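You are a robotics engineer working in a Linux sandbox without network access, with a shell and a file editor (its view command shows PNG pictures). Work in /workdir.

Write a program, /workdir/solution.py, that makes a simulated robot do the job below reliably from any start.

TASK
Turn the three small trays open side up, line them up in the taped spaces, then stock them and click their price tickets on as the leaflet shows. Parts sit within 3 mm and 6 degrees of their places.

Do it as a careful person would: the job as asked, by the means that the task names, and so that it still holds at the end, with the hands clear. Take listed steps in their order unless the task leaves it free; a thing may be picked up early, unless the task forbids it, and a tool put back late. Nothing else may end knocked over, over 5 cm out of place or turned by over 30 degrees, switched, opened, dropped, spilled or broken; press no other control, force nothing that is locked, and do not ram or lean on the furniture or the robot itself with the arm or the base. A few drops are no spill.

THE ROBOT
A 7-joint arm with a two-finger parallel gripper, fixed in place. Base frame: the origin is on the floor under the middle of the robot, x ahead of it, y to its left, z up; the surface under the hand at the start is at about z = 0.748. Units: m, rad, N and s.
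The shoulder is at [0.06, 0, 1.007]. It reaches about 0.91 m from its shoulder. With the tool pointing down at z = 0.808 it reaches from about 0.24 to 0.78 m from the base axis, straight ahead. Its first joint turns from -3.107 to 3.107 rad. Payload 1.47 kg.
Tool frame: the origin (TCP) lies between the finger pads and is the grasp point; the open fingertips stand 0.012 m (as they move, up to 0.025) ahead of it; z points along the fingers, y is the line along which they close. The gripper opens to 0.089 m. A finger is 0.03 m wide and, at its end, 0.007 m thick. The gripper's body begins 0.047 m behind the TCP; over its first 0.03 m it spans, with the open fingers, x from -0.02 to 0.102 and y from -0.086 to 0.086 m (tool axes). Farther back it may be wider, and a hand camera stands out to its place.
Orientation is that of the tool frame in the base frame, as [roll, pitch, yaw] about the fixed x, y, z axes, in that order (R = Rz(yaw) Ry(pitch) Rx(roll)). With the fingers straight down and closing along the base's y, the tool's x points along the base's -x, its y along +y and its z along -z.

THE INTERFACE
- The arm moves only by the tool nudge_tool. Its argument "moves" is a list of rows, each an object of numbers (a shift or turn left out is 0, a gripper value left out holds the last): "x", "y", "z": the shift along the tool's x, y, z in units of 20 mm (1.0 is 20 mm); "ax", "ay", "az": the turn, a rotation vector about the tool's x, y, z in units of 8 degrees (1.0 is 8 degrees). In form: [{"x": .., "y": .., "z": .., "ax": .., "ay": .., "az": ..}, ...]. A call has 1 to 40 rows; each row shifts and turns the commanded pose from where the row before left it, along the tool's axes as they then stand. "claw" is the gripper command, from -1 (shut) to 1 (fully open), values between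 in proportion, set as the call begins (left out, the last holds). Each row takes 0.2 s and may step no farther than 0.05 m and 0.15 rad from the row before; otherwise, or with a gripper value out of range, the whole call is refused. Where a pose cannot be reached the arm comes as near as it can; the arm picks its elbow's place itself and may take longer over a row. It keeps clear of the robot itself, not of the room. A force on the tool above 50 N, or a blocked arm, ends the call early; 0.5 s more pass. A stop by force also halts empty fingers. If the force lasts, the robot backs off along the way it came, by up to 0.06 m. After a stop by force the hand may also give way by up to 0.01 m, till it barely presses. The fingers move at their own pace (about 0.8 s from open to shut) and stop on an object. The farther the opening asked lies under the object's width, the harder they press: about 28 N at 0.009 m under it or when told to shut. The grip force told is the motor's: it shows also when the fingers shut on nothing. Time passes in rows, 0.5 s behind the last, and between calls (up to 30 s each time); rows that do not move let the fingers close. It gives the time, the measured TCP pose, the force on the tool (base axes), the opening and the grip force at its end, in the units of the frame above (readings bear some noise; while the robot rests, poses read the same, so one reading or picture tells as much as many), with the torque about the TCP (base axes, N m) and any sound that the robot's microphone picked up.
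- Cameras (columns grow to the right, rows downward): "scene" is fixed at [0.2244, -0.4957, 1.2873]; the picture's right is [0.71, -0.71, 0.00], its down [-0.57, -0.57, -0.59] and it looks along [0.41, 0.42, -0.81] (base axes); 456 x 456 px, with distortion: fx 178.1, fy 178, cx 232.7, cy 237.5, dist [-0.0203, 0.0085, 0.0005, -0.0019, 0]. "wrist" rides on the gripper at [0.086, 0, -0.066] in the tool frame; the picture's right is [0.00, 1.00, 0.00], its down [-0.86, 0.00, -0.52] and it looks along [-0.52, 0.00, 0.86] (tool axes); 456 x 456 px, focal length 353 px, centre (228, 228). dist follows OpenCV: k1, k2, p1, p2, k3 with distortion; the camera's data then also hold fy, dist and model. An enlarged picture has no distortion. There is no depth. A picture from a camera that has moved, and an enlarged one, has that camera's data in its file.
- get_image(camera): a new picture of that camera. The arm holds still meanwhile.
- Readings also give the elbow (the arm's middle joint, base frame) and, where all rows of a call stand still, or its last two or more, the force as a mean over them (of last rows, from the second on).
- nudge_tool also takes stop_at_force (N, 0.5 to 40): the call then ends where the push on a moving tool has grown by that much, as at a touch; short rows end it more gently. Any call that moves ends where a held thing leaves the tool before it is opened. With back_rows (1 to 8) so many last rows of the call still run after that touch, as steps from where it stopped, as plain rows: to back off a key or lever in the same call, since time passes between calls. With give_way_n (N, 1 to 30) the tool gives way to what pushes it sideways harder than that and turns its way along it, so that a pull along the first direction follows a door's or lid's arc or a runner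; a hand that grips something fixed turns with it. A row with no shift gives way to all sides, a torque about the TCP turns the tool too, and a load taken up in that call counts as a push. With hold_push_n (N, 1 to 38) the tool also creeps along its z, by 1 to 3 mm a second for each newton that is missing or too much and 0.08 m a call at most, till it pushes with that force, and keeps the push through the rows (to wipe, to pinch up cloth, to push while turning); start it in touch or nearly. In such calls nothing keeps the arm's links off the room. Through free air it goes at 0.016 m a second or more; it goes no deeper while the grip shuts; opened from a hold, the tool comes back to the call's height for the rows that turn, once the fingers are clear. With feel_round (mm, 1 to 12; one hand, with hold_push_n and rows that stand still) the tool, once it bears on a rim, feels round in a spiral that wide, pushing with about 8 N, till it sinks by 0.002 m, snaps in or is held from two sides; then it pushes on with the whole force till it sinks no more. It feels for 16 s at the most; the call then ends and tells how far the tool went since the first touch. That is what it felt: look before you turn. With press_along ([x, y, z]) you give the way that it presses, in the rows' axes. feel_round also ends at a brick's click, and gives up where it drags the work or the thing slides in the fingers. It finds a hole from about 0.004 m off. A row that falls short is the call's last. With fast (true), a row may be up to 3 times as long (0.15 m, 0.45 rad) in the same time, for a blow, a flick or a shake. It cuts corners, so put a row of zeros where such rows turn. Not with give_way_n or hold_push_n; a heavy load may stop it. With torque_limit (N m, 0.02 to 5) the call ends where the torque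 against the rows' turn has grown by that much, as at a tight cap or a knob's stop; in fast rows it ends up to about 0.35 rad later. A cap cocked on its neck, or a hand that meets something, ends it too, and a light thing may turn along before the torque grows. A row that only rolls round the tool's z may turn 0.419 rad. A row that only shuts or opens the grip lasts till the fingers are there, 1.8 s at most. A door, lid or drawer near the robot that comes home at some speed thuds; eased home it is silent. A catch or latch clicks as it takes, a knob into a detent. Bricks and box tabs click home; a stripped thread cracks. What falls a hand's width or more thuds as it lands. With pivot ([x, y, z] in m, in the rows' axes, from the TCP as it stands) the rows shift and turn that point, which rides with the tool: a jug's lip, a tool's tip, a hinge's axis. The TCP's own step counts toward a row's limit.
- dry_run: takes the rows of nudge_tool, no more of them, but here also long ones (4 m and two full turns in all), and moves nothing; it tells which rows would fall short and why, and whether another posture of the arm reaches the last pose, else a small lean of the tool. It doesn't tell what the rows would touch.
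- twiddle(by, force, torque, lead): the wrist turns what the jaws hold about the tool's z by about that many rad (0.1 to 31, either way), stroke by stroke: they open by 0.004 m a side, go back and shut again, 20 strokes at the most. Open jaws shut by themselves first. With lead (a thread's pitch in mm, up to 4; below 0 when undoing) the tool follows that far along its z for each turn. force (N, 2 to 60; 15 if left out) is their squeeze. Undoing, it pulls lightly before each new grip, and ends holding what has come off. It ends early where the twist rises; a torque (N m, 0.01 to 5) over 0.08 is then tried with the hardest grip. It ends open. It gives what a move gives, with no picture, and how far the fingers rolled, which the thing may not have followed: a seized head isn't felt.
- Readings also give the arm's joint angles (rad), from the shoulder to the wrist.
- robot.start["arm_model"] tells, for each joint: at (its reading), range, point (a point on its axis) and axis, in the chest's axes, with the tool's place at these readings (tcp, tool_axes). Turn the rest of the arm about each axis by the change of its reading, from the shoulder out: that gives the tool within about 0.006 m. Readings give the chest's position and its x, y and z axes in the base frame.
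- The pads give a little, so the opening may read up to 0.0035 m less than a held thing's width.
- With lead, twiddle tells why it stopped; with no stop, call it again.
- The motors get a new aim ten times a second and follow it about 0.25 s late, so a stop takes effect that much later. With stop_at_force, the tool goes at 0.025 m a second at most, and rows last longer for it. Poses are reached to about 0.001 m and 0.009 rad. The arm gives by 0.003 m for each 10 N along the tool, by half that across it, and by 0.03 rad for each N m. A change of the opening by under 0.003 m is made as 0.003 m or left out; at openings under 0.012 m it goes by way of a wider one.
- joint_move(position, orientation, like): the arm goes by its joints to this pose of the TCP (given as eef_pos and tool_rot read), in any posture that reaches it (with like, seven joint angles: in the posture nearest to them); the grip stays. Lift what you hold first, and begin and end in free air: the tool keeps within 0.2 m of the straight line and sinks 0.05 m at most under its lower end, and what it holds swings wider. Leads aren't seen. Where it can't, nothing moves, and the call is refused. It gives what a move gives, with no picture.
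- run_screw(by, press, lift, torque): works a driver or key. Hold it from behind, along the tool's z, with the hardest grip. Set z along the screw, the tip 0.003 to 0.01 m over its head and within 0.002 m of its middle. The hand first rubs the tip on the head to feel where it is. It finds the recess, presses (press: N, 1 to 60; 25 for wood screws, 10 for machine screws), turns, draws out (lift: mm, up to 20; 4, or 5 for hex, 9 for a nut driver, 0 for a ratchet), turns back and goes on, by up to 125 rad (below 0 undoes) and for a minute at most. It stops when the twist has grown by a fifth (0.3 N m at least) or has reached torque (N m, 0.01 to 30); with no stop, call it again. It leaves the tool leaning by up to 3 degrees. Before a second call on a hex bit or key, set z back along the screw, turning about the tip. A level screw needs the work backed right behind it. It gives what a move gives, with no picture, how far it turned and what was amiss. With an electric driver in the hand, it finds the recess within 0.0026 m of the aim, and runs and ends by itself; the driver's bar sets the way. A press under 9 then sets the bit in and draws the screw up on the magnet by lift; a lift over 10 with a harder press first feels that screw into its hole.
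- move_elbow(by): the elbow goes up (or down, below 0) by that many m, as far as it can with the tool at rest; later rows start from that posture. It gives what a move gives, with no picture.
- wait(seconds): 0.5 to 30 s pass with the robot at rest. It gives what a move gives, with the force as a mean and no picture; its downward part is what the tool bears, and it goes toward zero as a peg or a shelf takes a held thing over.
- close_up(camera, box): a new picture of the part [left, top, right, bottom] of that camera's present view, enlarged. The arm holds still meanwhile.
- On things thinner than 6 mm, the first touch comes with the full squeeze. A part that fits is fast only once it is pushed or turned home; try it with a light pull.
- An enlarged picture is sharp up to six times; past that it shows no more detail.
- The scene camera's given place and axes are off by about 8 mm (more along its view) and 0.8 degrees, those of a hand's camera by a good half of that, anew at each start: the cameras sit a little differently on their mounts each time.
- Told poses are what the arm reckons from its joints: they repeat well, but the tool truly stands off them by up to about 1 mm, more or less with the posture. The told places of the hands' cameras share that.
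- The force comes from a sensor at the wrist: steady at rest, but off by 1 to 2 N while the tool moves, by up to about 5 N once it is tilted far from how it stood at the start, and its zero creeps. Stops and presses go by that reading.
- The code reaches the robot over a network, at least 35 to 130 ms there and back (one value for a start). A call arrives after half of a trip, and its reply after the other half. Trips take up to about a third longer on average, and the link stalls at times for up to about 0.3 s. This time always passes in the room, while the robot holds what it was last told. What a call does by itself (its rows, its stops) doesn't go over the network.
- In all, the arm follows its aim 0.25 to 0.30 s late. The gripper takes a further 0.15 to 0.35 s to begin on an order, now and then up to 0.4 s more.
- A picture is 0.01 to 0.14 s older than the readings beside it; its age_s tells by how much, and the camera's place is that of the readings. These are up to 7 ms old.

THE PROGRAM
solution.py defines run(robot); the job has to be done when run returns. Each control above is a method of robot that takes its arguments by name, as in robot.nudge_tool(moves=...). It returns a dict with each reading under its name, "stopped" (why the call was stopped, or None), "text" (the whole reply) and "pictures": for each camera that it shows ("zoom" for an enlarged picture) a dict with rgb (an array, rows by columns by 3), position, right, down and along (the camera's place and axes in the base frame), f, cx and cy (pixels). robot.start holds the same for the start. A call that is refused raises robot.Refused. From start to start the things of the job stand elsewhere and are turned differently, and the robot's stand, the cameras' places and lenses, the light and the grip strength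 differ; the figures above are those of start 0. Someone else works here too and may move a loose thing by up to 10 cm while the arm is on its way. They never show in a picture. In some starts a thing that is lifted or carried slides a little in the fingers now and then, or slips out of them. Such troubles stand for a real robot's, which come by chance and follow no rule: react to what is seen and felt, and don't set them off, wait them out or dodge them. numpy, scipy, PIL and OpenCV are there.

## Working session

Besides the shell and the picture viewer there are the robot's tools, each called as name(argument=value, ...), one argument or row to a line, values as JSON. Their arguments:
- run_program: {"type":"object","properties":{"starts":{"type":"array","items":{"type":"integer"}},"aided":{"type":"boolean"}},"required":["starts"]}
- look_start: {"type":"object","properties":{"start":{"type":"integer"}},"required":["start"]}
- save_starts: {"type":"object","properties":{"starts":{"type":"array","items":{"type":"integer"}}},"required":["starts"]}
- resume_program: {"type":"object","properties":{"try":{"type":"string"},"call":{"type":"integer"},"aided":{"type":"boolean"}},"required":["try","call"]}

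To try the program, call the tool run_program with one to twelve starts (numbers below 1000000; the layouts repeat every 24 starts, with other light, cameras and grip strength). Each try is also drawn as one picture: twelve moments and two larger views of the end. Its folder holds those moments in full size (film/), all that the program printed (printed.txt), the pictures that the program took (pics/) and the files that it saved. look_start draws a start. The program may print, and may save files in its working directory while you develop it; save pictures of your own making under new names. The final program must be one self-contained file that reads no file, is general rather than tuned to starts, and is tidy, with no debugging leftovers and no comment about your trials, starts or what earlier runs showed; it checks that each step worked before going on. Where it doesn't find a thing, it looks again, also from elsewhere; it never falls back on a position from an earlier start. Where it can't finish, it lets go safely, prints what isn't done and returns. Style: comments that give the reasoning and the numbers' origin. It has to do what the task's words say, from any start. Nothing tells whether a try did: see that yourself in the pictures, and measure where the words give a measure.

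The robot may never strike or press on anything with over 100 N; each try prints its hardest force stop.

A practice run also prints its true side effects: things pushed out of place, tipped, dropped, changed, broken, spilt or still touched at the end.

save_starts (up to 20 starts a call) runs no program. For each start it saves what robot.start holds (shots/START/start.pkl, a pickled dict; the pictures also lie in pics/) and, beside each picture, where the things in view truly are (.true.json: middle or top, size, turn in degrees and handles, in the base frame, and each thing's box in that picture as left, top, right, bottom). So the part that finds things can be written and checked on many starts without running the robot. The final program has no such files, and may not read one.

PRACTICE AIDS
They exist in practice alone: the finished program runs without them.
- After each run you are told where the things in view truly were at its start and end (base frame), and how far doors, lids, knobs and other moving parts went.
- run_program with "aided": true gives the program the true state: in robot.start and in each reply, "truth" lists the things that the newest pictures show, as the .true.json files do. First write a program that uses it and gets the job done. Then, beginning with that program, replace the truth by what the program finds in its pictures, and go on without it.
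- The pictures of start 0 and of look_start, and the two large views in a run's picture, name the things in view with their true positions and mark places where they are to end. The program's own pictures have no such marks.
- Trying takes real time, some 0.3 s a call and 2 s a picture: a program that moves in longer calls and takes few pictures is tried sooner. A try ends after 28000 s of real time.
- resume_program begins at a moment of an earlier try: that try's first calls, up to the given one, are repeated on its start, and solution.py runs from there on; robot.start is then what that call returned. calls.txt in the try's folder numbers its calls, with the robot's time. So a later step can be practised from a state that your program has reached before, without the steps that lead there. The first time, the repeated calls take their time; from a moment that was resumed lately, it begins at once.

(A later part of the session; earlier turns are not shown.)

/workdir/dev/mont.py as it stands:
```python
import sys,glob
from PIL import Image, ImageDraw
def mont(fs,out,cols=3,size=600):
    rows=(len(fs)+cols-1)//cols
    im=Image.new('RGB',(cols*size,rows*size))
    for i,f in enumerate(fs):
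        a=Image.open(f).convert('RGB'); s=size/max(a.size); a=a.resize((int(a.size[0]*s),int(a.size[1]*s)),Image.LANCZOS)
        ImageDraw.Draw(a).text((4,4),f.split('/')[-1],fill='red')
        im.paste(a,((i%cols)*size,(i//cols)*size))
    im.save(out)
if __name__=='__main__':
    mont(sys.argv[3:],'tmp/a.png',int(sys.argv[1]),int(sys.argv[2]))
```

```bash
cd /workdir && cat src/f_trays.py src/g_cartons.py src/h_tickets.py dev/dbg.py
```

```text
# ----------------------------------------------------------------------------------- the trays

# An upturned tray stands on its handles, so its long rims are 14 mm off the plate. One finger goes
# under the far rim and levers it up while the studs hold the near rim; the other finger then shuts
# on the wall, and the hand swings the tray over.
STAGE_X = STUD_X + 0.094            # the tray's middle for that: its rim 9 mm from the studs
RIM_DEPTH = 0.022                   # how far the fingers reach over the rim
# The tray's angle, the hand's pitch (degrees), and how far the finger has been pushed in.
LEVER = ((5, 50, 0.002), (10, 48, 0.004), (15, 46, 0.008), (22, 43, 0.016), (30, 39, 0.022),
         (40, 34, 0.025), (50, 30, 0.025))
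# As steep as leaves the upper finger 4 mm over the tray: the hand then clears the cartons behind.
HOOK_PITCH, HOOK_HEIGHT = 51, 0.0085


def see_tray(scene, colour):
    """Looks at the tray of that space from above, and from elsewhere if it doesn't show."""
    old, middle = scene.all("tray", colour)[0], scene.space(colour)[:3, 3]
    for place, distance, lean in ((old.place, 0.33, 0), (middle, 0.42, 12), (middle, 0.42, -15)):
        scene.go_look(place + 0.01 * X, distance, leaned(Z, 0, lean * DEG))
        view = scene.snap()
        tray = refine(old, [view], reaches=(0.003, 0.0015, 0.001))
        if tray.quality < 0.9:
            tray = find_tray([view], place, 0.1)
        if tray:
            tray = scene.renew(old, replace(tray, colour=colour, frame=facing(tray.frame, scene.plate)))
            scene.notice(view)
            LOG('seen', colour, tray.state, (inverse(scene.space(colour)) @ tray.frame)[:2, 3] * 1e3, wrap(yaw_of(tray.frame) - yaw_of(scene.plate), np.pi) / DEG, tray.quality)
            return tray
    raise Trouble(f"the tray of the {colour} space isn't to be seen")


def drag_tray(scene, tray, goal):
    """Presses both open fingertips on an upturned tray and slides it. They hold better on the
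    plastic than the tray does on the plate, but creep, so the slide is quick and a little long."""
    arm = scene.arm
    way, angle = (goal - tray.frame)[:3, 3], wrap(yaw_of(goal) - yaw_of(tray.frame))
    beyond = shifted(goal, 0.03 * way) @ spun(Z * (0.06 * angle + np.clip(angle, -1.5 * DEG, 1.5 * DEG)))
    for side in (1, -1):
        touch = tool_pose(Z * (TRAY_HEIGHT + fingertip(OPEN)), -side * Y, -Z)
        start, end = tray.frame @ touch, beyond @ touch
        path = [shifted(start, 0.07 * Z), start, end, shifted(end, 0.07 * Z)]
        postures = scene.posture_for(path, hand(OPEN), scene.obstacles(*scene.all("tray")), 0.001)
        if postures is not None:
            break
    else:
        raise Trouble("the tray can't be reached to slide it")
    scene.travel(path[0], postures[0])
    arm.slide(shifted(start, 0.015 * Z))
    if arm.slide(shifted(start, 0.003 * Z), step=0.003, stop_at_force=5):
        raise Trouble("the fingers met something over the tray")
    depth, free = 0.0, arm.force[2]
    for _ in range(3):      # the arm gives by 0.3 mm for each newton
        depth += min(0.003, 0.0003 * (10 - arm.force[2] + free))
        arm.slide(shifted(start, -depth * Z), step=0.003)
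        LOG('pressed', depth * 1e3, (arm.tool - start)[:3, 3] * 1e3, arm.force)
        if arm.force[2] - free > 6:
            break
    arm.slide(shifted(end, -depth * Z), step=0.012)
    LOG('dragged', (arm.tool - end)[:3, 3] * 1e3, arm.force)
    scene.renew(tray, replace(tray, frame=goal))
    arm.slide(path[-1])


def at_rim(frame, point, pitch, gap, camera, depth=0.0):
    """The tool pointing back over a tray and down by `pitch` degrees, with the lower pad's face
    on a point (in the tray's frame) and its tip `depth` past it."""
    z = -np.cos(pitch * DEG) * X - np.sin(pitch * DEG) * Z
    up = np.cross(Y, z)
    return frame @ tool_pose(point + up * gap / 2 - z * (fingertip(gap) - depth), camera * up, z)


def raised_rim(degrees):
    """The far rim of an upturned tray at that angle. The tray first tips over the ends of its
    handles, 22 mm from its middle, and from 14 degrees on over the near rim."""
    half, lean = TRAY_RIM[0], turn(-Y * degrees * DEG)
    if degrees < 14:
        return lean @ (half + 0.022, 0, HANDLE) - 0.022 * X
    return lean @ (2 * half, 0, 0) - (half + 0.0015) * X


def flip_tray(scene, tray, goal):
    arm = scene.arm
    tip = np.array([TRAY_RIM[0] + 0.004, 0, HOOK_HEIGHT])
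    rim = raised_rim(LEVER[-1][0]) - LEVER[-1][2] * X
    for camera in (1, -1):
        hook = at_rim(tray.frame, tip, HOOK_PITCH, OPEN, camera)
        lever = [at_rim(tray.frame, tip - 0.011 * X, HOOK_PITCH, OPEN, camera)]
        lever += [at_rim(tray.frame, raised_rim(angle) - push * X, pitch, OPEN, camera, 0.011)
                  for angle, pitch, push in LEVER]
        # The lower pad stays where it is while the hand shuts.
        shut = [(gap, at_rim(tray.frame, rim, LEVER[-1][1], gap, camera, 0.011)) for gap in (0.062, 0.036)]
        lifted = shifted(shut[-1][1], 0.032 * Z)
        over = shifted(lifted, 0.01 * Z) @ spun(X * camera * 20 * DEG)
        # The tray hangs nearly level when the hand is 8 degrees past upright.
        down = at_rim(goal, np.array([-0.075, 0, 0.047]), 98, 0.004, camera, RIM_DEPTH)
        above = shifted(down, 0.10 * Z)
        path = [shifted(hook, 0.09 * Z), hook, *lever, lifted, over, *between(over, above, 5)[1:], down]
        postures = scene.posture_for(path, hand(0.004), scene.obstacles(tray), 0.001)
        if postures is not None and hand(OPEN).moved([hook, *lever]).spacing(scene.obstacles(tray)) > 0:
            break
    else:
        raise Trouble("the tray's rim can't be reached")
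    scene.travel(path[0], postures[0])
    arm.slide(shifted(hook, 0.012 * Z), step=0.02)
    if arm.slide(hook, step=0.003, stop_at_force=6) and apart(arm.tool, hook) > 0.003:
        raise Trouble("the finger met something beside the tray")
    arm.slide(lever[0], step=0.003)
    arm.slide(*lever[1:], step=0.006)
    DBG(scene, 'levered')
    for gap, T in shut:
        arm.slide(T, step=0.005, claw=arm.claw(gap))
    arm.grip(0)
    arm.slide(lifted, step=0.004)
    DBG(scene, 'lifted')
    if not 0.001 < arm.gap < 0.008:
        raise Trouble("the tray's wall isn't between the fingers")
    arm.slide(over, above, step=0.012)
    DBG(scene, 'above')
    arm.slide(shifted(down, 0.018 * Z), step=0.015)
    arm.slide(shifted(down, -0.004 * Z), step=0.002, stop_at_force=3)
    DBG(scene, 'down')
    arm.grip(0.016)
    scene.renew(tray, replace(tray, state="up", frame=goal))
    arm.slide(arm.aim @ pose(-0.07 * Z), step=0.015)


def shift_tray(scene, tray, goal):
    """Pinches a long wall of an upright tray, which leans out by 14 degrees, and slides it."""
    arm, opening = scene.arm, 0.018
    for half, camera in product((spun(Z * np.pi), np.eye(4)), (1, -1)):
        wall = at_rim(half, np.array([-0.0778, 0, 0.047]), 104, 0.004, camera, RIM_DEPTH)
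        start, end = tray.frame @ wall, goal @ wall
        path = [start @ pose(-0.07 * Z), start, end, end @ pose(-0.07 * Z)]
        postures = scene.posture_for(path, hand(opening), scene.obstacles(tray), 0.001)
        if postures is not None:
            break
    else:
        raise Trouble("the tray's wall can't be reached")
    scene.travel(path[0], postures[0])
    arm.grip(opening)
    arm.slide(start @ pose(-0.032 * Z))
    if arm.slide(start, step=0.004, stop_at_force=4):
        raise Trouble("the fingers met something at the tray's wall")
    arm.grip(0)
    DBG(scene, 'pinched')
    if arm.slide(end, step=0.003, stop_at_force=12):
        raise Trouble("the tray is caught on something")
    DBG(scene, 'shifted')
    arm.grip(opening)
    scene.renew(tray, replace(tray, frame=goal))
    arm.slide(path[-1], step=0.015)


def stage(scene, colour):
    """Where an upturned tray is turned over; the outer ones stand 10 mm aside to make room."""
    return scene.space(colour) @ pose((STAGE_X, 0.010 * SPACES[colour], 0))


def stage_tray(scene, colour):
    for _ in range(4):
        tray = see_tray(scene, colour)
        if tray.state == "up" or near(tray.frame, stage(scene, colour), 0.004, 3):
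            return tray
        drag_tray(scene, tray, stage(scene, colour))
    raise Trouble("the tray doesn't slide to where it is to be turned")


def turn_tray(scene, colour):
    for _ in range(3):
        tray = stage_tray(scene, colour)
        if tray.state == "up":
            return
        flip_tray(scene, tray, scene.space(colour))
    raise Trouble("the tray doesn't turn over")


def line_up_tray(scene, colour):
    """The tray has to be within 3 mm, and pictures are true to about half a millimetre."""
    for allowed in (0.0016, 0.0016, 0.0020, 0.0024, 0.0024):
        tray = see_tray(scene, colour)
        if tray.state == "down":
            turn_tray(scene, colour)
        elif near(tray.frame, scene.space(colour), allowed, 1.2):
            return
        else:
            shift_tray(scene, tray, scene.space(colour))
    raise Trouble("the tray doesn't come to its space")


# --------------------------------------------------------------------------------- the cartons

SLOTS = (0, 1, -1)


def carton_grips(carton):
    """Across the carton from above, 20 mm deep, or with the thin fingertips alone where it is
    tight. For far cartons the hand tilts along them; last of all it rolls across them."""
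    _, width, height = CARTON[carton.colour]
    grips = []
    for tilt, along, depth in product(range(-60, 61, 12), (0, 0.02, -0.02), (0.020, 0.009)):
        z = turn(Y * tilt * DEG) @ -Z
        middle = np.array([along, 0, height - depth / 2])       # of the pads' hold
        cost = abs(tilt) / 24 + 2 * bool(along) + 3 * (depth < 0.01)
        for grip in pinch(cost, width, middle + z * depth / 2 / -z[2], Y, z):
            for roll in (0, 8, -8, 16, -16, 22, -22) if depth > 0.01 else (0,):
                askew = pose(middle) @ spun(X * roll * DEG) @ pose(-middle)
                grips.append(replace(grip, cost=cost + abs(roll) / 3, tool=askew @ grip.tool))
    return grips


def slot(scene, colour, number):
    """A carton's place in its tray: halfway between where the tray is and where it should be."""
    tray, space = scene.all("tray", colour)[0], scene.space(colour)
    return between(facing(tray.frame, space), space, 3)[1] @ pose((0, number * CARTON_PITCH, TRAY_FLOOR))


def slot_goals(carton, frame):
    frames = [frame, frame @ spun(Z * np.pi)]
    return [Goal(0, replace(carton, frame=frame), frame) for frame in frames]


def carton_at(scene, colour, frame):
    """The carton of that colour that is nearer to this place than to the next, or None."""
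    return next((carton for carton in scene.all("carton", colour)
                 if near(carton.frame, frame, CARTON_PITCH / 2 - 0.002, 45)), None)


def fetch_carton(scene, colour, frame):
    """Brings the loose carton that is easiest to take. If none can be brought in one move, one is
    first set down where it can be taken from straight above."""
    def loose():
        placed = [carton_at(scene, colour, slot(scene, colour, number)) for number in SLOTS]
        return [carton for carton in scene.all("carton", colour) if carton not in placed]

    def easiest(cartons):
        for goals_of in (lambda carton: slot_goals(carton, frame), lambda carton: free_goals(scene, carton, "up")):
            moves = [plan_move(scene, carton, carton_grips(carton), goals_of(carton)) for carton in cartons]
            if any(moves):
                return min(filter(None, moves), key=lambda move: move.cost)
        return None

    scene.search(loose, f"a {colour} carton")
    move = easiest(loose())
    place = (move.thing if move else loose()[0]).place
    scene.look(place, 0.30)
    seen = [carton for carton in loose() if np.linalg.norm(carton.place - place) < 0.04]
    if not seen:
        scene.look(place, 0.45)
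        raise Trouble(f"the {colour} carton isn't where it was")
    move = easiest(seen)
    if move:
        carry(scene, move)
    else:
        make_room(scene, seen[0].solid, 0.04, seen[0])


def stock_tray(scene, colour):
    """Fills the middle place first, and puts a carton right before the next one stands beside it.
    A carton has to be within 3 mm and 6 degrees; the aim is half of that."""
    for tries in range(12):
        line_up_tray(scene, colour)
        frames = [slot(scene, colour, number) for number in SLOTS]
        places = [(frame, carton_at(scene, colour, frame)) for frame in frames]
        allowed = 0.0015 if tries < 6 else 0.0022
        LOG('stock', colour, [((inverse(frame) @ carton.frame)[:2, 3] * 1e3, round(float(off_by(frame, carton.frame)[1] / DEG), 1), round(carton.quality, 2)) for frame, carton in places if carton])
        wrong = [(frame, carton) for frame, carton in places
                 if not (carton and near(carton.frame, frame, allowed, 3))]
        if not wrong:
            return
        frame, carton = min(wrong, key=lambda place: place[1] is None)
        filled = Thing("carton", colour, "up", frame).solid
        if any(thing.solid.spacing(filled) < 0.002 for thing in scene.loose(carton)):
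            make_room(scene, filled, 0.002, carton)
        elif carton:
            move = plan_move(scene, carton, carton_grips(carton), slot_goals(carton, frame))
            if move:
                carry(scene, move)
            else:
                make_room(scene, carton.solid, 0.02, carton)
        else:
            fetch_carton(scene, colour, frame)
    raise Trouble(f"the {colour} cartons don't come to their places")


# --------------------------------------------------------------------------------- the tickets

# A lying ticket is taken by its ends and stood up on the bench, then taken by the faces of its
# card and pressed on the studs. Its label is on the +x side of its body.
SKIM = 0.0015       # how near a fingertip's corner comes to the bench
FINGER_HALF = 0.015


def pressing_grips():
    """By the card's faces, with the fingertips on the foot: they can't slip under the push."""
    return pinch(0, CARD, Z * (FOOT_HEIGHT + 0.001), X, -Z)


def raising_grips():
    """By the ends, from a slant, so that the hand leans the other way once the ticket stands. One
    corner of the fingertips skims the bench before, the other one after."""
    grips = []
    for tilt in (60, 52, 44, 36, 28):
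        turned = turn(-Y * (np.pi / 2 + LYING - tilt * DEG))
        z, edge = turned @ -Z, turned @ X * FINGER_HALF
        height = SKIM + edge[2]
        lying_up = LAID[2, :3]
        x = (SKIM - LAID[2, 3] - lying_up @ (edge + height * Z)) / lying_up[0]
        grips += pinch(abs(tilt - 50) / 16, TICKET_LENGTH, np.array([x, 0, height]), Y, z)
    return grips


def ticket_grips(ticket):
    """Grips for moving a ticket as it is: by its ends, or else across its card or its foot."""
    grips = []
    for tilt in np.arange(-60, 61, 15) * DEG:
        cost, corner = abs(tilt) * 2, FINGER_HALF * abs(np.sin(tilt))
        z, edge = turn(Y * tilt) @ -Z, turn(Y * tilt) @ X
        if ticket.state == "up":
            grips += pinch(cost + 1, TICKET_LENGTH, Z * (SKIM + corner), Y, z)
            for y in (0, 0.02, -0.02):
                tip = np.array([0, y, FOOT_HEIGHT + SKIM + corner])
                grips += pinch(cost + 50 * abs(y), CARD, tip, X, turn(X * tilt) @ -Z)
            continue
        for shift in (0, 0.008, 0.016, 0.024):
            # Unshifted, the fingertips' lower corner goes under the foot.
            tip = np.array([shift - 0.017 - 0.012 * np.sign(tilt) * edge[0], 0, SKIM + corner])
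            grips += pinch(cost + 100 * shift, TICKET_LENGTH, apply(inverse(LAID), tip), Y, z @ LAID[:3, :3])
        for y, over in product((0, 0.02, -0.02), (SKIM, 2 * SKIM)):
            tip = np.array([-CARD / 2 - over - corner, y, FOOT_HEIGHT / 2])
            grips += pinch(cost + 1000 * over + 50 * abs(y), FOOT_HEIGHT, tip, Z, turn(Z * tilt) @ X)
    return grips


def standing_goals(scene, ticket):
    """On a free spot. It may be let go leaning: it falls back on its foot from up to 30 degrees."""
    edge = X * FOOT_WIDTH / 2
    return [Goal(goal.cost + lean / 10, goal.thing, goal.body @ pose(edge) @ spun(Y * lean * DEG) @ pose(-edge))
            for goal in free_goals(scene, ticket, "up") for lean in (0, 7, 14)]


def make_room(scene, solid, gap, *but):
    """Sets the nearest loose thing that is within `gap` of a solid down on a free spot."""
    for thing in sorted(scene.loose(*but), key=lambda thing: thing.solid.spacing(solid, gap)):
        if thing.solid.spacing(solid, gap) < gap:
            grips = carton_grips(thing) if thing.kind == "carton" else ticket_grips(thing)
            move = plan_move(scene, thing, grips, free_goals(scene, thing, thing.state),
                             lambda goal: goal.thing.solid.spacing(solid, 1) > gap + 0.02)
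            if move:
                return carry(scene, move)
    raise Trouble("there is no room for the hand")


def studs(scene, colour):
    """The frame of a ticket that is clicked on, with its label to the shopper."""
    return scene.space(colour) @ flat(STUD_X, 0, 0, np.pi)


def see_ticket(scene, colour):
    """Looks at a ticket from above and from both sides, which tells how it lies or faces."""
    def known():
        return max(scene.all("ticket", colour), key=lambda ticket: ticket.quality, default=None)

    scene.search(known, f"the {colour} ticket")
    place = known().place
    views = [scene.look(place, 0.28)]
    if not known() or apart(known().frame, pose(place)) > 0.05:
        scene.look(place, 0.45)
        raise Trouble(f"the {colour} ticket isn't where it was")
    ticket = known()
    for side in (0, np.pi):
        scene.go_look(ticket.place, 0.28, leaned(Z, yaw_of(ticket.frame) + side, 28 * DEG))
        views.append(scene.snap())
    others = scene.solids(*scene.all("ticket", colour))
    trials = [replace(ticket, state=state, frame=ticket.frame @ spun(Z * half))
              for state, half in (("up", 0), ("lying", 0), ("lying", np.pi))]
    fits = [refine(trial, views, others) for trial in trials]
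    best = max(fits, key=lambda fit: fit.quality)
    LOG('ticket', colour, best.state, [f.quality for f in fits], apply(inverse(scene.plate), best.place) * 1e3, yaw_of(best.frame) / DEG, (inverse(ticket.frame) @ best.frame)[:2, 3] * 1e3)
    if best.state == "up" and label_side(best, views) < 0:
        best = replace(best, frame=best.frame @ spun(Z * np.pi))
    for i, view in enumerate(views): SHOW(scene, view, [best], f'ticket{i}')
    if best.quality < 0.65:
        raise Trouble(f"the {colour} ticket can't be made out")
    scene.things = [thing for thing in scene.things if thing not in scene.all("ticket", colour)] + [best]
    return best


def label_side(ticket, views):
    """Above zero if a standing ticket's label is on the +x side of its frame."""
    face = np.stack(np.meshgrid(0, np.linspace(-0.025, 0.025, 21), np.linspace(0.018, 0.042, 9)), -1)[:, 0]
    score = 0.0
    for view in views:
        toward = unit(view.eye - ticket.place) @ ticket.frame[:3, 0]
        coloured = view.at(view.masks[ticket.colour], apply(ticket.frame, face + np.sign(toward) * CARD / 2 * X))
        LOG('label', toward, mean_of(coloured.ravel()))
        if abs(toward) > 0.2:
            score += toward * (0.65 - mean_of(coloured.ravel()))
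    return score


def stand_ticket(scene, ticket):
    """Stands a lying ticket up, or first lays it where and how the hand can do that."""
    def can_take(grips):
        return lambda goal: any(taking(scene, goal.thing, grip, ticket) for grip in grips)

    move = (plan_move(scene, ticket, raising_grips(), standing_goals(scene, ticket), can_take(pressing_grips()))
            or plan_move(scene, ticket, ticket_grips(ticket), free_goals(scene, ticket, "lying"),
                         can_take(raising_grips())))
    if move:
        carry(scene, move)
    else:
        make_room(scene, ticket.solid, 0.04, ticket)

# development only
import pickle, time, sys, traceback
np.set_printoptions(precision=1, suppress=True, linewidth=200)
T0=time.process_time()
STATE={}
def LOG(*a):
    print(f'[{STATE.get("n",0)} t{STATE.get("t",0):.0f} cpu{time.process_time()-T0:.0f}]',*[round(float(x),2) if isinstance(x,(float,np.floating)) else x for x in a],flush=True)
SHOTS=True
def DBG(scene,tag,half=50):
    a=scene.arm
    LOG(tag,'tool',a.tool[:3,3]*1e3,'err',(a.tool-a.aim)[:3,3]*1e3,'F',a.force,'gap',a.gap*1e3,[l for l in a.text.split('\n') if 'sound' in l or 'heard' in l])
    if SHOTS:
        p=SCENECAM; d=a.tool[:3,3]-p['position']; u=p['cx']+p['f']*(d@p['right'])/(d@p['along']); v=p['cy']+p['f']*(d@p['down'])/(d@p['along'])
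        u=int(np.clip(u,half,456-half)); v=int(np.clip(v,half,456-half))
        z=a.robot.close_up(camera='scene',box=[u-half,v-half,u+half,v+half])['pictures']['zoom']
        cv2.imwrite(f'd{STATE["n"]:04d}_{tag}.jpg',z['rgb'][...,::-1])
SCENECAM={}
class Spy:
    def __init__(s,r):
        s.r=r; s.start=r.start; s.Refused=r.Refused
        if 'scene' in r.start.get('pictures',{}): SCENECAM.update({k:np.array(v) for k,v in r.start['pictures']['scene'].items() if k in ('position','right','down','along','f','cx','cy')})
    def __getattr__(s,name):
        f=getattr(s.r,name)
        def g(**k):
            STATE['n']=STATE.get('n',0)+1
            r=f(**k); STATE['t']=r.get('time_s',STATE.get('t',0))
            if r.get('stopped') and 'as much as was asked' not in r['stopped']: LOG('STOPPED',name,r['stopped'][:160])
            snd=[k for k in r if 'sound' in k or 'heard' in k]
            if snd: LOG('SOUND',[r[k] for k in snd])
            return r
        return g
def overlay(v,things,k=2):
    im=cv2.resize(np.clip(v.rgb*(0.6+0.4*v.clear[...,None]),0,255).astype('u1'),None,fx=k,fy=k,interpolation=cv2.INTER_CUBIC)
    for t in things:
        u=v.project(t.place)
        if (t.place-v.eye)@v.frame[:3,2]<0.05 or np.abs(u-228).max()>330: continue
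        for w in v.project(t.outline(v)[0])*k: cv2.circle(im,(int(w[0]),int(w[1])),1,(255,0,0),-1)
        u=u*k; cv2.putText(im,f'{t.kind[:2]}{t.state[0]}{t.quality:.2f}',(int(u[0])-25,int(u[1])),0,.5,(255,0,255),2)
        if t.state=='lying': cv2.line(im,tuple(map(int,u)),tuple(map(int,v.project(t.place+0.03*t.frame[:3,0])*k)),(0,0,0),2)
    return im
_notice=Scene.notice
def notice(self,view):
    before=pickle.dumps([(t.kind,t.colour,t.state,t.frame,t.quality) for t in self.things])
    _notice(self,view)
    cv2.imwrite(f'n{STATE["n"]:04d}.jpg',overlay(view,self.things)[...,::-1],[cv2.IMWRITE_JPEG_QUALITY,80])
    pickle.dump(dict(before=before,things=[(t.kind,t.colour,t.state,t.frame,t.quality) for t in self.things],plate=self.plate,leaflet=self.leaflet,gain=self.gain,mount=self.mount,tool=self.arm.tool,gap=self.arm.gap,q=self.arm.posture),open(f'n{STATE["n"]:04d}.pkl','wb'))
Scene.notice=notice
def restore(robot,d):
    scene=Scene(Arm(Spy(robot))); scene.plate,scene.leaflet,scene.gain,scene.mount=d['plate'],d['leaflet'],d['gain'],d['mount']
    scene.furnish(scene.plate); scene.things=[Thing(*t) for t in d['things']]
    return scene
def SHOW(scene,view,things,tag):
    cv2.imwrite(f's{STATE["n"]:04d}_{tag}.jpg',overlay(view,things)[...,::-1],[cv2.IMWRITE_JPEG_QUALITY,85])
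```

```bash
cd /workdir && cat src/b_vision.py
```

```text
# ------------------------------------------------------------------------------------ seeing

def sample(image, uv):
    """The image's values at pixel places (a pixel's middle is at +0.5); NaN outside."""
    uv = (uv - 0.5).astype(np.float32)
    return cv2.remap(image, uv[..., 0], uv[..., 1], cv2.INTER_LINEAR, borderValue=(np.nan,) * 3)


def ramp(value, low, high):
    return np.clip((value - low) / (high - low), 0, 1)


def mean_of(values, axis=0):
    """The mean of the values that aren't NaN; 0 where there are none."""
    return np.nansum(values, axis) / np.maximum(np.isfinite(values).sum(axis), 1)


def slope(values, blur=4):
    """The change for each pixel along profiles that are sampled every quarter pixel."""
    return 4 * gaussian_filter1d(values, blur, axis=1, order=1, mode="nearest", truncate=2.5)


def disc(radius):
    return cv2.getStructuringElement(cv2.MORPH_ELLIPSE, (2 * max(round(radius), 1) + 1,) * 2)


class View:
    """A picture of the hand camera. `mount` (shift and turn in the camera's axes) corrects the
    camera's told place, `gain` its colour cast; `screen` is a solid that hides what is behind."""

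    def __init__(self, picture, screen, gain, mount):
        self.rgb = (picture["rgb"] * gain).astype(np.float32)
        axes = np.column_stack([picture[k] for k in ("right", "down", "along")])
        self.told = pose(picture["position"], Rotation.from_matrix(axes).as_matrix())
        self.focal, self.centre = picture["f"], np.array([picture["cx"], picture["cy"]])
        self.screen = screen
        self.remount(mount)

    def remount(self, mount):
        self.frame = self.told @ pose(mount[:3], turn(mount[3:]))
        self.eye = self.frame[:3, 3]

    def project(self, points):
        d = (points - self.eye) @ self.frame[:3, :3]
        return self.centre + self.focal * d[..., :2] / np.maximum(d[..., 2:], 0.005)

    def on_level(self, uv, z):
        way = self.frame[:3, :3] @ np.r_[(uv - self.centre) / self.focal, 1]
        return self.eye + way * (z - self.eye[2]) / min(way[2], -0.01)

    def pixel(self, point):
        """A pixel's size at that point."""
        return max((point - self.eye) @ self.frame[:3, 2], 0.05) / self.focal

    def draw(self, parts, size=None, origin=0, shrink=1):
        """The outline of convex parts (each an array of points), filled."""
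        mask = np.zeros(size or self.rgb.shape[:2], np.uint8)
        for points in parts:
            uv = np.clip((self.project(points) - origin) / shrink - 0.5, -2000, 2000)
            cv2.fillConvexPoly(mask, cv2.convexHull(np.int32(np.round(uv * 8))), 1, shift=3)
        return mask

    @cached_property
    def clear(self):
        """1 where the screen doesn't hide the view; 4 px are added for the blur."""
        return 1 - cv2.dilate(self.draw(self.screen.corners()), disc(4)).astype(np.float32)

    def at(self, image, points):
        """An image's values at a 2D array of points; NaN where they can't be seen."""
        uv = self.project(points)
        return np.where(sample(self.clear, uv) > 0.5, sample(image, uv), np.nan)

    @cached_property
    def masks(self):
        """How surely each pixel belongs to a kind of surface, from 0 to 1. The measures are
        ratios, so shade doesn't matter. The bench reads up to 0.14 as yellow and the plate up
        to 0.17 as blue; the parts read 0.5 or more, and about 0.3 under a lamp's sheen."""
        soft = cv2.GaussianBlur(self.rgb, (0, 0), 0.8)
        (r, g, b), bright = soft.transpose(2, 0, 1), soft.max(2) + 15
        green = ramp((g - np.maximum(r, b)) / bright, 0.06, 0.22)
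        yellow = ramp((g - b - np.abs(r - 1.08 * g)) / bright, 0.18, 0.34) * (1 - green)
        blue = ramp((b - g) / bright, 0.19, 0.31) * (b > r)
        pale = ramp(soft.min(2) / bright, 0.72, 0.82)
        return {"green": green, "yellow": yellow, "blue": blue, "pale": pale,
                "bench": ramp((r - b) / bright, 0.04, 0.20)}

    @cached_property
    def patches(self):
        """The masks of the parts' colours with the print filled in: holes of up to 25 cm2,
        unless the bench shows through them."""
        area = self.pixel(self.on_level(self.centre, PLATE_TOP)) ** 2
        patches = {}
        for colour in SPACES:
            mask = np.uint8(self.masks[colour] > 0.5)
            rings, tree = cv2.findContours(mask, cv2.RETR_CCOMP, cv2.CHAIN_APPROX_SIMPLE)
            holes = [ring for i, ring in enumerate(rings)
                     if tree[0, i, 3] >= 0 and cv2.contourArea(ring) * area < 0.0025]
            filled = cv2.drawContours(np.zeros_like(mask), holes, -1, 1, -1)
            patches[colour] = np.maximum(self.masks[colour], filled * (self.masks["bench"] < 0.9))
        return patches

    def across(self, image, points, along, outward, reach):
        """Profiles of an image across edges, in steps of a quarter pixel, `reach` pixels to both
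        sides. Gives the profiles, their pixel places and the edges' normals in the picture."""
        uv = self.project(points)
        normal = unit(self.project(points + 1e-3 * along) - uv)[:, ::-1] * (1, -1)
        side = ((self.project(points + 1e-3 * outward) - uv) * normal).sum(1)
        normal *= np.where(side < 0, -1, 1)[:, None]
        steps = np.arange(-round(4 * reach), round(4 * reach) + 1) / 4
        places = uv[:, None] + steps[:, None] * normal[:, None]
        values = sample(image, places)
        values[~(sample(self.clear, places) > 0.5)] = np.nan
        return values, places, normal


# A ticket in its body's frame: on the underside of its foot, with z up the card.
TICKET = Solid.of(((-FOOT_WIDTH / 2, -TICKET_LENGTH / 2, 0),
                   (FOOT_WIDTH / 2, TICKET_LENGTH / 2, FOOT_HEIGHT)),
                  ((-CARD / 2, -TICKET_LENGTH / 2, FOOT_HEIGHT),
                   (CARD / 2, TICKET_LENGTH / 2, TICKET_HEIGHT)))
LAID = pose((-TICKET_HEIGHT / 2, 0, FOOT_WIDTH / 2 * np.cos(LYING) + FOOT_HEIGHT * np.sin(LYING)),
            turn(Y * (np.pi / 2 + LYING)))


def tray_hull():
    """Points on an upright tray's outside: rounded rectangles at the rim and round the fillet."""
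    rings = [(*TRAY_RIM, TRAY_HEIGHT - HANDLE - down) for down in (0.001, 0.003)]
    for angle in np.linspace(0, np.pi / 2, 4):
        rings.append((*(np.array(TRAY_BASE) - TRAY_FILLET * (1 - np.cos(angle))),
                      TRAY_FILLET * (1 - np.sin(angle))))
    angles = np.repeat(np.arange(4), 8) * np.pi / 2 + np.tile(np.linspace(0, np.pi / 2, 8), 4)
    arc = np.c_[np.cos(angles), np.sin(angles)]
    corner = np.repeat([(1, 1), (-1, 1), (-1, -1), (1, -1)], 8, axis=0)
    return np.vstack([np.c_[corner * (a - r, b - r) + r * arc, np.full(32, z)]
                      for a, b, r, z in rings])


def tray_walls():
    """An upright tray as boxes: floor, long walls, and short walls with their handles."""
    (a, b, _), rim = TRAY_RIM, TRAY_HEIGHT - HANDLE
    spans = [((-a, -b, 0), (a, b, TRAY_FLOOR))]
    for side in (-1, 1):
        spans += [((side * (a - 0.010), -b, 0), (side * a, b, rim)),
                  ((-a, side * (b - 0.010), 0), (a, side * b, rim)),
                  ((-0.045, side * (b - 0.005), rim), (0.045, side * b, TRAY_HEIGHT))]
    return Solid.of(*spans)


TRAY_HULL, TRAY_WALLS = tray_hull(), tray_walls()


@dataclass(eq=False)
class Thing:
    """A carton, ticket or tray. Its frame lies on the surface that it rests on. x is the long
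    way of a carton; a standing ticket's faces look along x, a lying one's card points along x."""
    kind: str
    colour: str
    state: str          # "up" as it is to end; else "lying" (a ticket) or "down" (a tray)
    frame: np.ndarray
    quality: float = 0.0

    @property
    def place(self):
        return self.frame[:3, 3]

    @property
    def body(self):
        """The frame that is fixed in the thing: the same as `frame` while it stands up."""
        if self.state == "down":
            return self.frame @ pose(Z * TRAY_HEIGHT, turn(Y * np.pi))
        return self.frame @ LAID if self.state == "lying" else self.frame

    @cached_property
    def shape(self):
        """In the body's frame."""
        if self.kind != "carton":
            return TICKET if self.kind == "ticket" else TRAY_WALLS
        length, width, height = CARTON[self.colour]
        return Solid.of(((-length / 2, -width / 2, 0), (length / 2, width / 2, height)))

    @cached_property
    def solid(self):
        return self.shape.moved(self.body)

    def parts(self):
        """Convex parts, each as points."""
        return [apply(self.body, TRAY_HULL)] if self.kind == "tray" else self.solid.corners()

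    def outline(self, view):
        """Points on the outline as that view sees it, 3 px apart, with their edges' directions
        and outward directions."""
        found = []
        for points in self.parts():
            uv = np.clip(view.project(points), -2000, 2000)
            ring = cv2.convexHull(uv.astype(np.float32), returnPoints=False).ravel()
            ends = np.roll(ring, -1)
            marks = np.r_[0, np.cumsum(np.linalg.norm(uv[ends] - uv[ring], axis=1))]
            edge, part = np.divmod(np.interp(np.arange(1.5, marks[-1], 3), marks,
                                             np.arange(len(marks))), 1)
            start, way = points[ring][np.int32(edge)], (points[ends] - points[ring])[np.int32(edge)]
            at = start + part[:, None] * way
            found.append(np.stack([at, unit(way), unit(at - points.mean(0))], 1))
        at, along, outward = np.vstack(found).transpose(1, 0, 2)
        keep = np.ones(len(at), bool)
        if self.kind == "ticket":       # drop what lies against the ticket's other part
            normal = unit(np.cross(at - view.eye, along))
            beside = at + 0.0003 * normal * np.sign((normal * outward).sum(1))[:, None]
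            keep = ~self.solid.hides(view.eye, beside + 0.5 * (beside - view.eye))
        elif self.kind == "tray":       # the hull leaves the handles out
            x, y, z = np.abs(apply(inverse(self.body), at)).T
            keep = (x > 0.048) | (y < 0.08) | (z < 0.03)
        return at[keep], along[keep], outward[keep]


def edges_of(thing, view, reach, others):
    """Looks for the thing's outline within `reach` of where it is expected. From afar the edge of
    its colour counts; from near, the steepest step in the picture, which blur doesn't shift.
    Gives the points found, their pixel places and normals, and how many were visible, of all."""
    at, along, outward = thing.outline(view)
    if not len(at):
        return at, np.zeros((0, 2)), np.zeros((0, 2)), 0, 0
    span = max(reach / view.pixel(thing.place), 1.5) + 3
    if thing.kind == "tray":
        values, places, normal = view.across(view.rgb.min(2), at, along, outward, span)
        strength = -slope(values) / 6
    elif reach > 0.002:
        values, places, normal = view.across(view.masks[thing.colour], at, along, outward, span)
        strength = -slope(values) / 0.07
        strength[:, :-8] *= 1 - values[:, 8:]
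    else:
        values, places, normal = view.across(view.rgb, at, along, outward, span)
        strength = np.linalg.norm(slope(values), axis=2) / 5
    strength, places = strength[:, 12:-12], places[:, 12:-12]
    visible = np.isfinite(strength).all(1) & ~others.hides(view.eye, at + 0.002 * Z)
    strength = np.nan_to_num(strength)
    best = (strength * (1 - 0.3 * np.linspace(-1, 1, strength.shape[1]) ** 2)).argmax(1)
    rows = np.arange(len(at))
    found = visible & (strength[rows, best] > 1) & (best > 0) & (best < strength.shape[1] - 1)
    return at[found], places[rows, best][found], normal[found], visible.sum(), len(at)


def refine(thing, views, others=Solid(), reaches=(0.008, 0.005, 0.003, 0.0015, 0.001),
           free=(0, 1, 5)):
    """Fits a thing's frame to its outline. `free` picks from shifts (0-2) and turns (3-5) in its
    own axes. Its quality becomes the share of the visible outline that lies on an edge."""
    for reach in reaches:
        seen = [(view, *edges_of(thing, view, reach, others)) for view in views]
        if sum(len(s[1]) for s in seen) < 12:
            return replace(thing, quality=0.0)
        back = inverse(thing.frame)

        def moved(x):
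            step = np.zeros(6)
            step[list(free)] = x
            return thing.frame @ pose(step[:3], turn(step[3:] / 0.04))

        def misses(x):      # in pixels; a weak pull holds what the edges leave free
            T = moved(x) @ back
            return np.concatenate([((view.project(apply(T, at)) - uv) * normal).sum(1)
                                   for view, at, uv, normal, _, _ in seen] + [x / 0.01])

        scale = max(0.4, reach / views[0].pixel(thing.place) / 4)
        fit = least_squares(misses, np.zeros(len(free)), loss="cauchy", f_scale=scale,
                            x_scale=1e-3, ftol=1e-4)
        thing = replace(thing, frame=moved(fit.x))
    close = max(1.0, 0.0007 / views[0].pixel(thing.place))
    visible = max(sum(s[4] for s in seen), 0.5 * max(s[5] for s in seen))
    return replace(thing, quality=float((np.abs(fit.fun[:-len(free)]) < close).sum() / visible))


def match(thing, view, evidence, reach, hollow=False):
    """Tries the thing at every yaw, within `reach` of its place. The score is the evidence inside
    its outline (if hollow, just inside) less that in a 5 mm band around it. Gives the best
    (score, thing) of each half turn."""
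    radius, step = (0.16, 3) if thing.kind == "tray" else (0.075, 10)
    rise = {"tray": 0.045, "carton": 0.03, "ticket": 0.01}[thing.kind] * Z     # of its outline
    pixel, middle = view.pixel(thing.place + rise), view.project(thing.place + rise)
    shrink = max(1, round(0.002 / pixel))
    band = disc(max(2, 0.005 / pixel / shrink))
    half, slack = (int(length / pixel / shrink) + 2 for length in (radius, reach))
    origin, size = np.round(middle - (half + slack) * shrink), 2 * (half + slack)
    # What is out of sight counts as 0.4: a little against the thing, inside and in the band.
    known = np.float32((evidence - 0.4) * view.clear)
    window = cv2.resize(cv2.warpAffine(known, np.c_[np.eye(2), -origin], (size * shrink,) * 2),
                        (size, size), interpolation=cv2.INTER_AREA)
    best = {}
    for degrees in range(0, 360 if thing.state == "lying" else 180, step):
        parts = replace(thing, frame=flat(*thing.place, degrees * DEG)).parts()
        inside = view.draw(parts, (2 * half,) * 2, origin + slack * shrink, shrink)
        around = cv2.dilate(inside, band) - inside
        if hollow:
            inside -= cv2.erode(inside, band)
        kernel = np.float32(inside / max(inside.sum(), 1) - around / max(around.sum(), 1))
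        _, top, _, at = cv2.minMaxLoc(cv2.matchTemplate(window, kernel, cv2.TM_CCORR))
        place = view.on_level(middle + (np.array(at) - slack) * shrink, (thing.place + rise)[2])
        best[degrees] = (top, replace(thing, frame=flat(*(place - rise), degrees * DEG)))
    first = max(best, key=lambda d: best[d][0])
    return [best[d] for d in (first, (first + 180) % 360) if d in best]


def cover(thing, view, others):
    """Of the thing's outline, filled: the share that the picture can show, and the share of that
    which has the thing's colour."""
    inside = view.draw(thing.parts())
    whole = sum(cv2.contourArea(cv2.convexHull(np.float32(view.project(part))))
                for part in [np.vstack(thing.parts())])
    at = thing.outline(view)[0]
    visible = inside * view.clear
    if not len(at) or visible.sum() < 20:
        return 0.0, 0.0
    share = min(1, visible.sum() / (0.9 * whole)) - others.hides(view.eye, at + 0.002 * Z).mean()
    return share, (view.patches[thing.colour] * visible).sum() / visible.sum()


def identify(colour, place, reach, views, evidence, others):
    """The carton or ticket that best explains a patch of colour in the first view, or None."""
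    trials = [trial for kind, state in (("carton", "up"), ("ticket", "lying"), ("ticket", "up"))
              for trial in match(Thing(kind, colour, state, pose(place)), views[0], evidence, reach)]
    top = max(score for score, _ in trials)
    if top < 0.4:
        return None
    fits = [(score, refine(thing, views, others)) for score, thing in trials
            if score > top - 0.2 or thing.kind == "carton"]
    thing = max(fits, key=lambda fit: fit[0] + 2 * fit[1].quality)[1]
    return thing if thing.quality > 0.55 else None


def find_tray(views, place, reach):
    """The tray within `reach` of a place on the plate, either way up, or None. An upturned one
    shows as a pale patch. An upright one is shaded and may be stocked, but its outline is still
    lighter inside than outside. A right fit has a quality of 0.8 to 1, a wrong one under 0.7."""
    def fitted(tray):
        return refine(tray, views, reaches=(0.008, 0.005, 0.003, 0.0015, 0.001))

    fits = []
    for view in views:
        light = view.rgb.min(2)
        contrast = 0.4 + 0.5 * np.tanh((light - cv2.blur(light, (15, 15))) / 10)
        for state, evidence in (("down", view.masks["pale"]), ("down", contrast), ("up", contrast)):
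            tray = Thing("tray", "", state, pose(place))
            for within in (reach, 0.015):       # the second time with the right perspective
                tray = match(tray, view, evidence, within, hollow=evidence is contrast)[0][1]
            fits.append(fitted(tray))
    best = max(fits, key=lambda tray: tray.quality)
    other = fitted(replace(best, state="up" if best.state == "down" else "down"))
    best = max(best, other, key=lambda tray: tray.quality)
    return best if best.quality > 0.72 else None


# ------------------------------------------------------------ the plate and the camera's mount

# Edges of an open finger that the hand camera sees, in the tool frame, as measured with it:
# the pad's end, the finger's end and its back. Each has a start, an end and an outward direction.
FINGER_EDGES = (((0.011, 0.0446, 0.0113), (-0.011, 0.0446, 0.0113), -Y),
                ((0.0142, 0.0475, 0.0117), (0.0142, 0.0510, 0.0117), Z),
                ((0.0142, 0.0526, 0.009), (0.0142, 0.0526, 0.002), Y))


def white_balance(pictures):
    """The gains that make the bright, nearly grey pixels (trays and leaflet) grey."""
    pixels = np.vstack([picture["rgb"].reshape(-1, 3) for picture in pictures]).astype(float)
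    white = (pixels.min(1) > 140) & (pixels.max(1) < 240) & (np.ptp(pixels, axis=1) < 45)
    cast = np.median(pixels[white], axis=0) if white.sum() > 500 else np.ones(3)
    return cast[1] / cast


def find_plate(views):
    """The plate's frame to within a centimetre, and a score. The pictures are laid on a 4 mm grid
    and searched for the plate's outline (not brown inside, brown outside) and the tape's lines."""
    cell = 0.004
    x, y = np.meshgrid(np.arange(0.1, 0.8, cell), np.arange(-0.9, 0.9, cell), indexing="ij")
    grid = np.stack([x, y, np.full_like(x, PLATE_TOP)], -1)
    brown, yellow = (np.float32(mean_of([view.at(view.masks[name] - 0.5, grid) for view in views]))
                     for name in ("bench", "yellow"))
    yellow -= cv2.blur(yellow, (7, 7))
    dx, dy = np.meshgrid(np.arange(-60, 61) * cell, np.arange(-130, 131) * cell, indexing="ij")
    best = (-np.inf, None)
    for yaw in np.arange(-15, 16) * DEG:
        u, v = np.cos(yaw) * dx + np.sin(yaw) * dy, np.cos(yaw) * dy - np.sin(yaw) * dx
        out = np.maximum(np.abs(u - PLATE_MIDDLE) - PLATE_HALF[0], np.abs(v) - PLATE_HALF[1])
        border = np.sign(out) * (np.abs(out) < 0.02)
        v = v - np.clip(np.round(v / SPACE_PITCH), -1, 1) * SPACE_PITCH
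        lines = np.abs(np.maximum(np.abs(u) - TAPE_HALF[0], np.abs(v) - TAPE_HALF[1])) < 0.003
        score = 2 * sum(cv2.filter2D(image, -1, np.float32(kernel / np.abs(kernel).sum()),
                                     borderType=cv2.BORDER_CONSTANT)
                        for image, kernel in ((brown, border), (yellow, 1.0 * lines)))
        at = np.unravel_index(score.argmax(), score.shape)
        if score[at] > best[0]:
            best = (score[at], flat(*grid[at], yaw))
    return best


def tape_points():
    """Points on the tape's middle lines, the lines' directions, and whether two lines run there,
    10 mm apart, between two spaces."""
    points = [((side * TAPE_HALF[0], k * SPACE_PITCH + y, TAPE_THICK), Y, False)
              for k in SPACES.values() for side in (-1, 1) for y in np.arange(-0.104, 0.105, 0.008)]
    points += [((x, side * y, TAPE_THICK), X, double) for side in (-1, 1)
               for y, double in ((SPACE_PITCH + TAPE_HALF[1], False), (SPACE_PITCH / 2, True))
               for x in np.arange(-0.076, 0.077, 0.004)]
    return [np.array(column) for column in zip(*points)]


def finger_edges(views, tool):
    """The open fingertips' edges in the first view, taken at that tool pose: points, their pixel
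    places and normals. In the mean of all views the fingers are sharp and all else is grey."""
    mean, found = np.mean([view.rgb for view in views], axis=(0, 3)), []
    for (start, end, outward), side in product(FINGER_EDGES, ((1, 1, 1), (1, -1, 1))):
        at = apply(tool, np.linspace(start, end, 5) * side)
        uv = views[0].project(at)
        normal = unit(uv[-1] - uv[0])[::-1] * (1, -1)
        normal *= np.sign((views[0].project(at[0] + 1e-3 * tool[:3, :3] @ (outward * np.array(side))) - uv[0]) @ normal)
        places = uv[:, None] + np.arange(-60, 61)[:, None] / 4 * normal
        best = np.nan_to_num(slope(sample(mean, places)))[:, 12:-12].argmax(1) + 12
        found.append((at, places[np.arange(5), best], np.tile(normal, (5, 1))))
    return [np.vstack(column) for column in zip(*found)]


def calibrate(views, plate, tool):
    """Fits the plate's frame and the camera's mount, which is off by up to 10 mm and a degree, to
    the tape as seen from all sides and, once that is close, to the fingertips as well (`tool` is
    the first view's). Gives both and the median miss in pixels."""
    points, along, double = tape_points()
    tints = [view.rgb[..., :2].min(2) - view.rgb[..., 2] for view in views]
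    x = np.r_[np.zeros(6), plate[:3, 3], yaw_of(plate)]

    def placed(x):
        for view in views:
            view.remount(x[:6])
        return flat(*x[6:])

    for reach in (0.015, 0.008, 0.004, 0.003, 0.003):
        plate, seen = placed(x), []
        steps = np.arange(-reach - 0.010, reach + 0.010, 0.00025)
        strips = apply(plate, points[:, None] + steps[:, None] * np.cross(along, Z)[:, None])
        for view, tint in zip(views, tints):
            # A line shows as a rise 2.5 mm (10 steps) before its middle and a fall as far behind.
            uv = view.project(strips)
            profile = sample(tint, uv)
            change = gaussian_filter1d(np.nan_to_num(profile), 3, axis=1, order=1)
            flanks = np.array([np.roll(change, 10, 1), -np.roll(change, -10, 1)])
            flanks = np.vstack([np.where(double[:, None], np.roll(flanks, k, 2), flanks)
                                for k in (-20, 20)])[..., 40:-40]
            best, rows = flanks.sum(0).argmax(1), np.arange(len(points))
            good = (np.isfinite(profile).all(1) & (flanks[:, rows, best].min(0) > 1.2)
                    & (best > 0) & (best < flanks.shape[2] - 1))
            way = view.project(apply(plate, points + 1e-3 * along)) - view.project(apply(plate, points))
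            seen.append((view, points[good], uv[rows, best + 40][good],
                         (unit(way)[:, ::-1] * (1, -1))[good]))
        if sum(len(s[1]) for s in seen) < 150:
            return plate, x[:6], np.inf
        rough = reach > 0.005
        if not rough:       # thirty points against thousands: they count twenty times
            at, uv, normal = (np.tile(column, (20, 1)) for column in finger_edges(views, tool))

        def misses(x):      # the mount is held lightly to its told accuracy
            plate = placed(x)
            tape = [((view.project(apply(plate, at)) - uv) * normal).sum(1) for view, at, uv, normal in seen]
            tips = [] if rough else ((views[0].project(at) - uv) * normal).sum(1)
            return np.concatenate([*tape, tips, x[:3] / 0.013, x[3:6] / 0.03])

        fit = least_squares(misses, x, loss="soft_l1" if rough else "cauchy",
                            f_scale=1.0 if rough else 0.4, x_scale=0.01)
        x = fit.x
    return placed(x), x[:6], np.median(np.abs(fit.fun[:-len(at) - 6]))


def find_leaflet(views, plate):
    """The leaflet's frame (the middle of its lower edge, on the bench), or None. It is where
    pale meets brown along the lower edge and up the first 5 cm of both sides."""
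    up = np.array([np.sin(LEAFLET_LEAN), 0, np.cos(LEAFLET_LEAN)])
    lower = np.linspace(-1, 1, 21)[:, None] * (LEAFLET_HALF - 0.01) * Y
    sides = [np.linspace(0.01, 0.05, 5)[:, None] * up + side * LEAFLET_HALF * Y for side in (-1, 1)]
    inside = np.vstack([lower + 0.006 * up, sides[0] + 0.005 * Y, sides[1] - 0.005 * Y])
    outside = np.vstack([lower - 0.005 * X, sides[0] - 0.005 * Y, sides[1] + 0.005 * Y])
    best = np.array([0.30, 0.0, 0.0])
    for steps, counts in (((0.008, 0.010, 3 * DEG), (14, 22, 5)), ((0.002, 0.002, DEG), (4, 10, 3))):
        trials = best + np.array(list(product(*[np.arange(-n, n + 1) for n in counts]))) * steps
        frames = plate @ np.array([flat(x, y, -PLATE_THICK, yaw) for x, y, yaw in trials])
        scores = 0
        for points, name in ((inside, "pale"), (outside, "bench")):
            places = points @ frames[:, :3, :3].transpose(0, 2, 1) + frames[:, None, :3, 3]
            values = mean_of([view.at(view.masks[name], places) for view in views])
            scores = scores + values.mean(1) / 2
        best = trials[scores.argmax()]
    return frames[scores.argmax()] if scores.max() > 0.6 else None
```

resume_program(
  try="029_start0",
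  call=507,
)

```text
start 0: the program crashed; ended at 869 s after 56 calls; force stops 0; side effects: row laundry is still touched; picture: runs/030_start0/film.png
truly, at the start (base frame, m): 
truly, at the end (base frame, m): small basket tray middle [0.401, 0.132, 0.786], turned -90.0 degrees; small basket tray middle [0.4, -0.106, 0.786], turned -90.0 degrees; small basket tray middle [0.4, -0.342, 0.786], turned -90.0 degrees; dish bar pack middle [0.401, 0.132, 0.779], turned 0.0 degrees; dish bar pack middle [0.4, 0.074, 0.779], turned 0.0 degrees; dish bar pack middle [0.402, 0.19, 0.779], turned 0.0 degrees; scrub pad pack middle [0.4, -0.106, 0.786], turned 0.0 degrees; scrub pad pack middle [0.4, -0.047, 0.786], turned 0.0 degrees; scrub pad pack middle [0.4, -0.163, 0.786], turned -180.0 degrees; laundry bar pack middle [0.4, -0.401, 0.782], turned 180.0 degrees; laundry bar pack middle [0.399, -0.284, 0.782], turned -180.0 degrees; laundry bar pack middle [0.399, -0.343, 0.782], turned 0.0 degrees; price ticket middle [0.289, -0.616, 0.764], turned 90.0 degrees; price ticket middle [0.544, -0.409, 0.747], turned 94.0 degrees; price ticket middle [0.668, -0.372, 0.747], turned 29.0 degrees; leaflet middle [0.779, -0.1, 0.873], turned -88.0 degrees
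[508 t793 cpu0] 46.0 45.5
[509 t794 cpu0] 44.0 45.5
[510 t795 cpu0] 30.0 29.5
[511 t797 cpu0] 66.0 65.5
[512 t798 cpu0] 18.0 18.0
[513 t800 cpu0] 88.7 88.5
[520 t808 cpu1] ticket green lying [0.3902439024390244, 0.8144654088050315, 0.6226415094339622] [ 186.4 -485.7  -15. ] 80.98 [ 0.2 -0.5]
[520 t808 cpu1] MOVE ticket green lying -> up cost 2.42 grip 0.12 tilt 52.0 48.78 open 88.7 88.7 rooms 0.26 0.28 to [-110. -510.  -15.]
[523 t812 cpu1] hover 0.68 (np.float64(1.0), np.float32(0.96225554)) [-0.9 -0.1] 0.0
[526 t819 cpu1] shut tool [ 586.3 -588.3  763.6] err [ 0.1  0.1 -0.5] F [-0.6  0.1  0.3] gap 70.0 []
[529 t822 cpu1] lifted tool [ 586.5 -588.1  847.6] err [ 0.3  0.3 -1.5] F [-0.6  0.1  0. ] gap 70.0 []
[536 t833 cpu1] put tool [ 271.6 -615.5  765.4] err [ 0.6 -0.1  0.5] F [ 0.5 -0.7  1.5] gap 70.0 []
[538 t834 cpu1] let go tool [ 271.6 -615.4  765.3] err [ 0.6 -0.   0.4] F [ 0.5 -0.7  1.7] gap 88.5 []
[548 t845 cpu2] ticket green up [0.7534722222222222, 0.33121019108280253, 0.3662420382165605] [-111.6 -510.2  -15. ] 0.31 [-0.   0.3]
[548 t845 cpu2] label -0.0 1.0
[548 t845 cpu2] label 0.46 0.2
[548 t845 cpu2] label -0.48 1.0
[557 t857 cpu2] ticket yellow lying [0.3832752613240418, 0.7420382165605095, 0.47151898734177217] [ 143.  -303.8  -15. ] 3.93 [-0.1 -0.1]
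[557 t857 cpu3] MOVE ticket yellow lying -> lying cost 2.24 grip 1.32 tilt 15.0 15.0 open 88.7 88.7 rooms 0.23 0.08 to [ 170. -120.  -15.]
[561 t864 cpu3] hover 0.56 (np.float64(1.0), np.float32(0.84162694)) [-0.3  0.3] -0.06
Traceback (most recent call last):
  File "solution.py", line 1933, in run
    stand_ticket(scene,t)
    ~~~~~~~~~~~~^^^^^^^^^
  File "solution.py", line 1807, in stand_ticket
    carry(scene, move)
    ~~~~~^^^^^^^^^^^^^
  File "solution.py", line 1389, in carry
    take(scene, move)
    ~~~~^^^^^^^^^^^^^
  File "solution.py", line 1348, in take
    raise Trouble(f"the fingers met something at the {thing.colour} {thing.kind}")
<run_path>.Trouble: the fingers met something at the yellow ticket
```

```bash
cd /workdir && ls runs/030_start0 && tail -12 runs/030_start0/calls.txt | cut -c1-400 && python dev/mont.py 3 600 runs/030_start0/s*ticket*.jpg
```

```text
calls.txt
d0527_shut.jpg
d0530_lifted.jpg
d0537_put.jpg
d0539_let go.jpg
film
film.png
n0516.jpg
n0516.pkl
n0543.jpg
n0543.pkl
n0552.jpg
n0552.pkl
pics
printed.txt
s0520_ticket0.jpg
s0520_ticket1.jpg
s0520_ticket2.jpg
s0523_hover.jpg
s0548_ticket0.jpg
s0548_ticket1.jpg
s0548_ticket2.jpg
s0557_ticket0.jpg
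s0557_ticket1.jpg
s0557_ticket2.jpg
s0561_hover.jpg
solution.py
552 850.7 s get_image
553 852.7 s joint_move
554 852.9 s get_image
555 854.9 s joint_move
556 856.9 s joint_move
557 857.0 s get_image
558 859.5 s joint_move
559 862.0 s joint_move
560 863.8 s joint_move
561 863.9 s get_image
562 864.8 s nudge_tool
563 869.0 s nudge_tool
```

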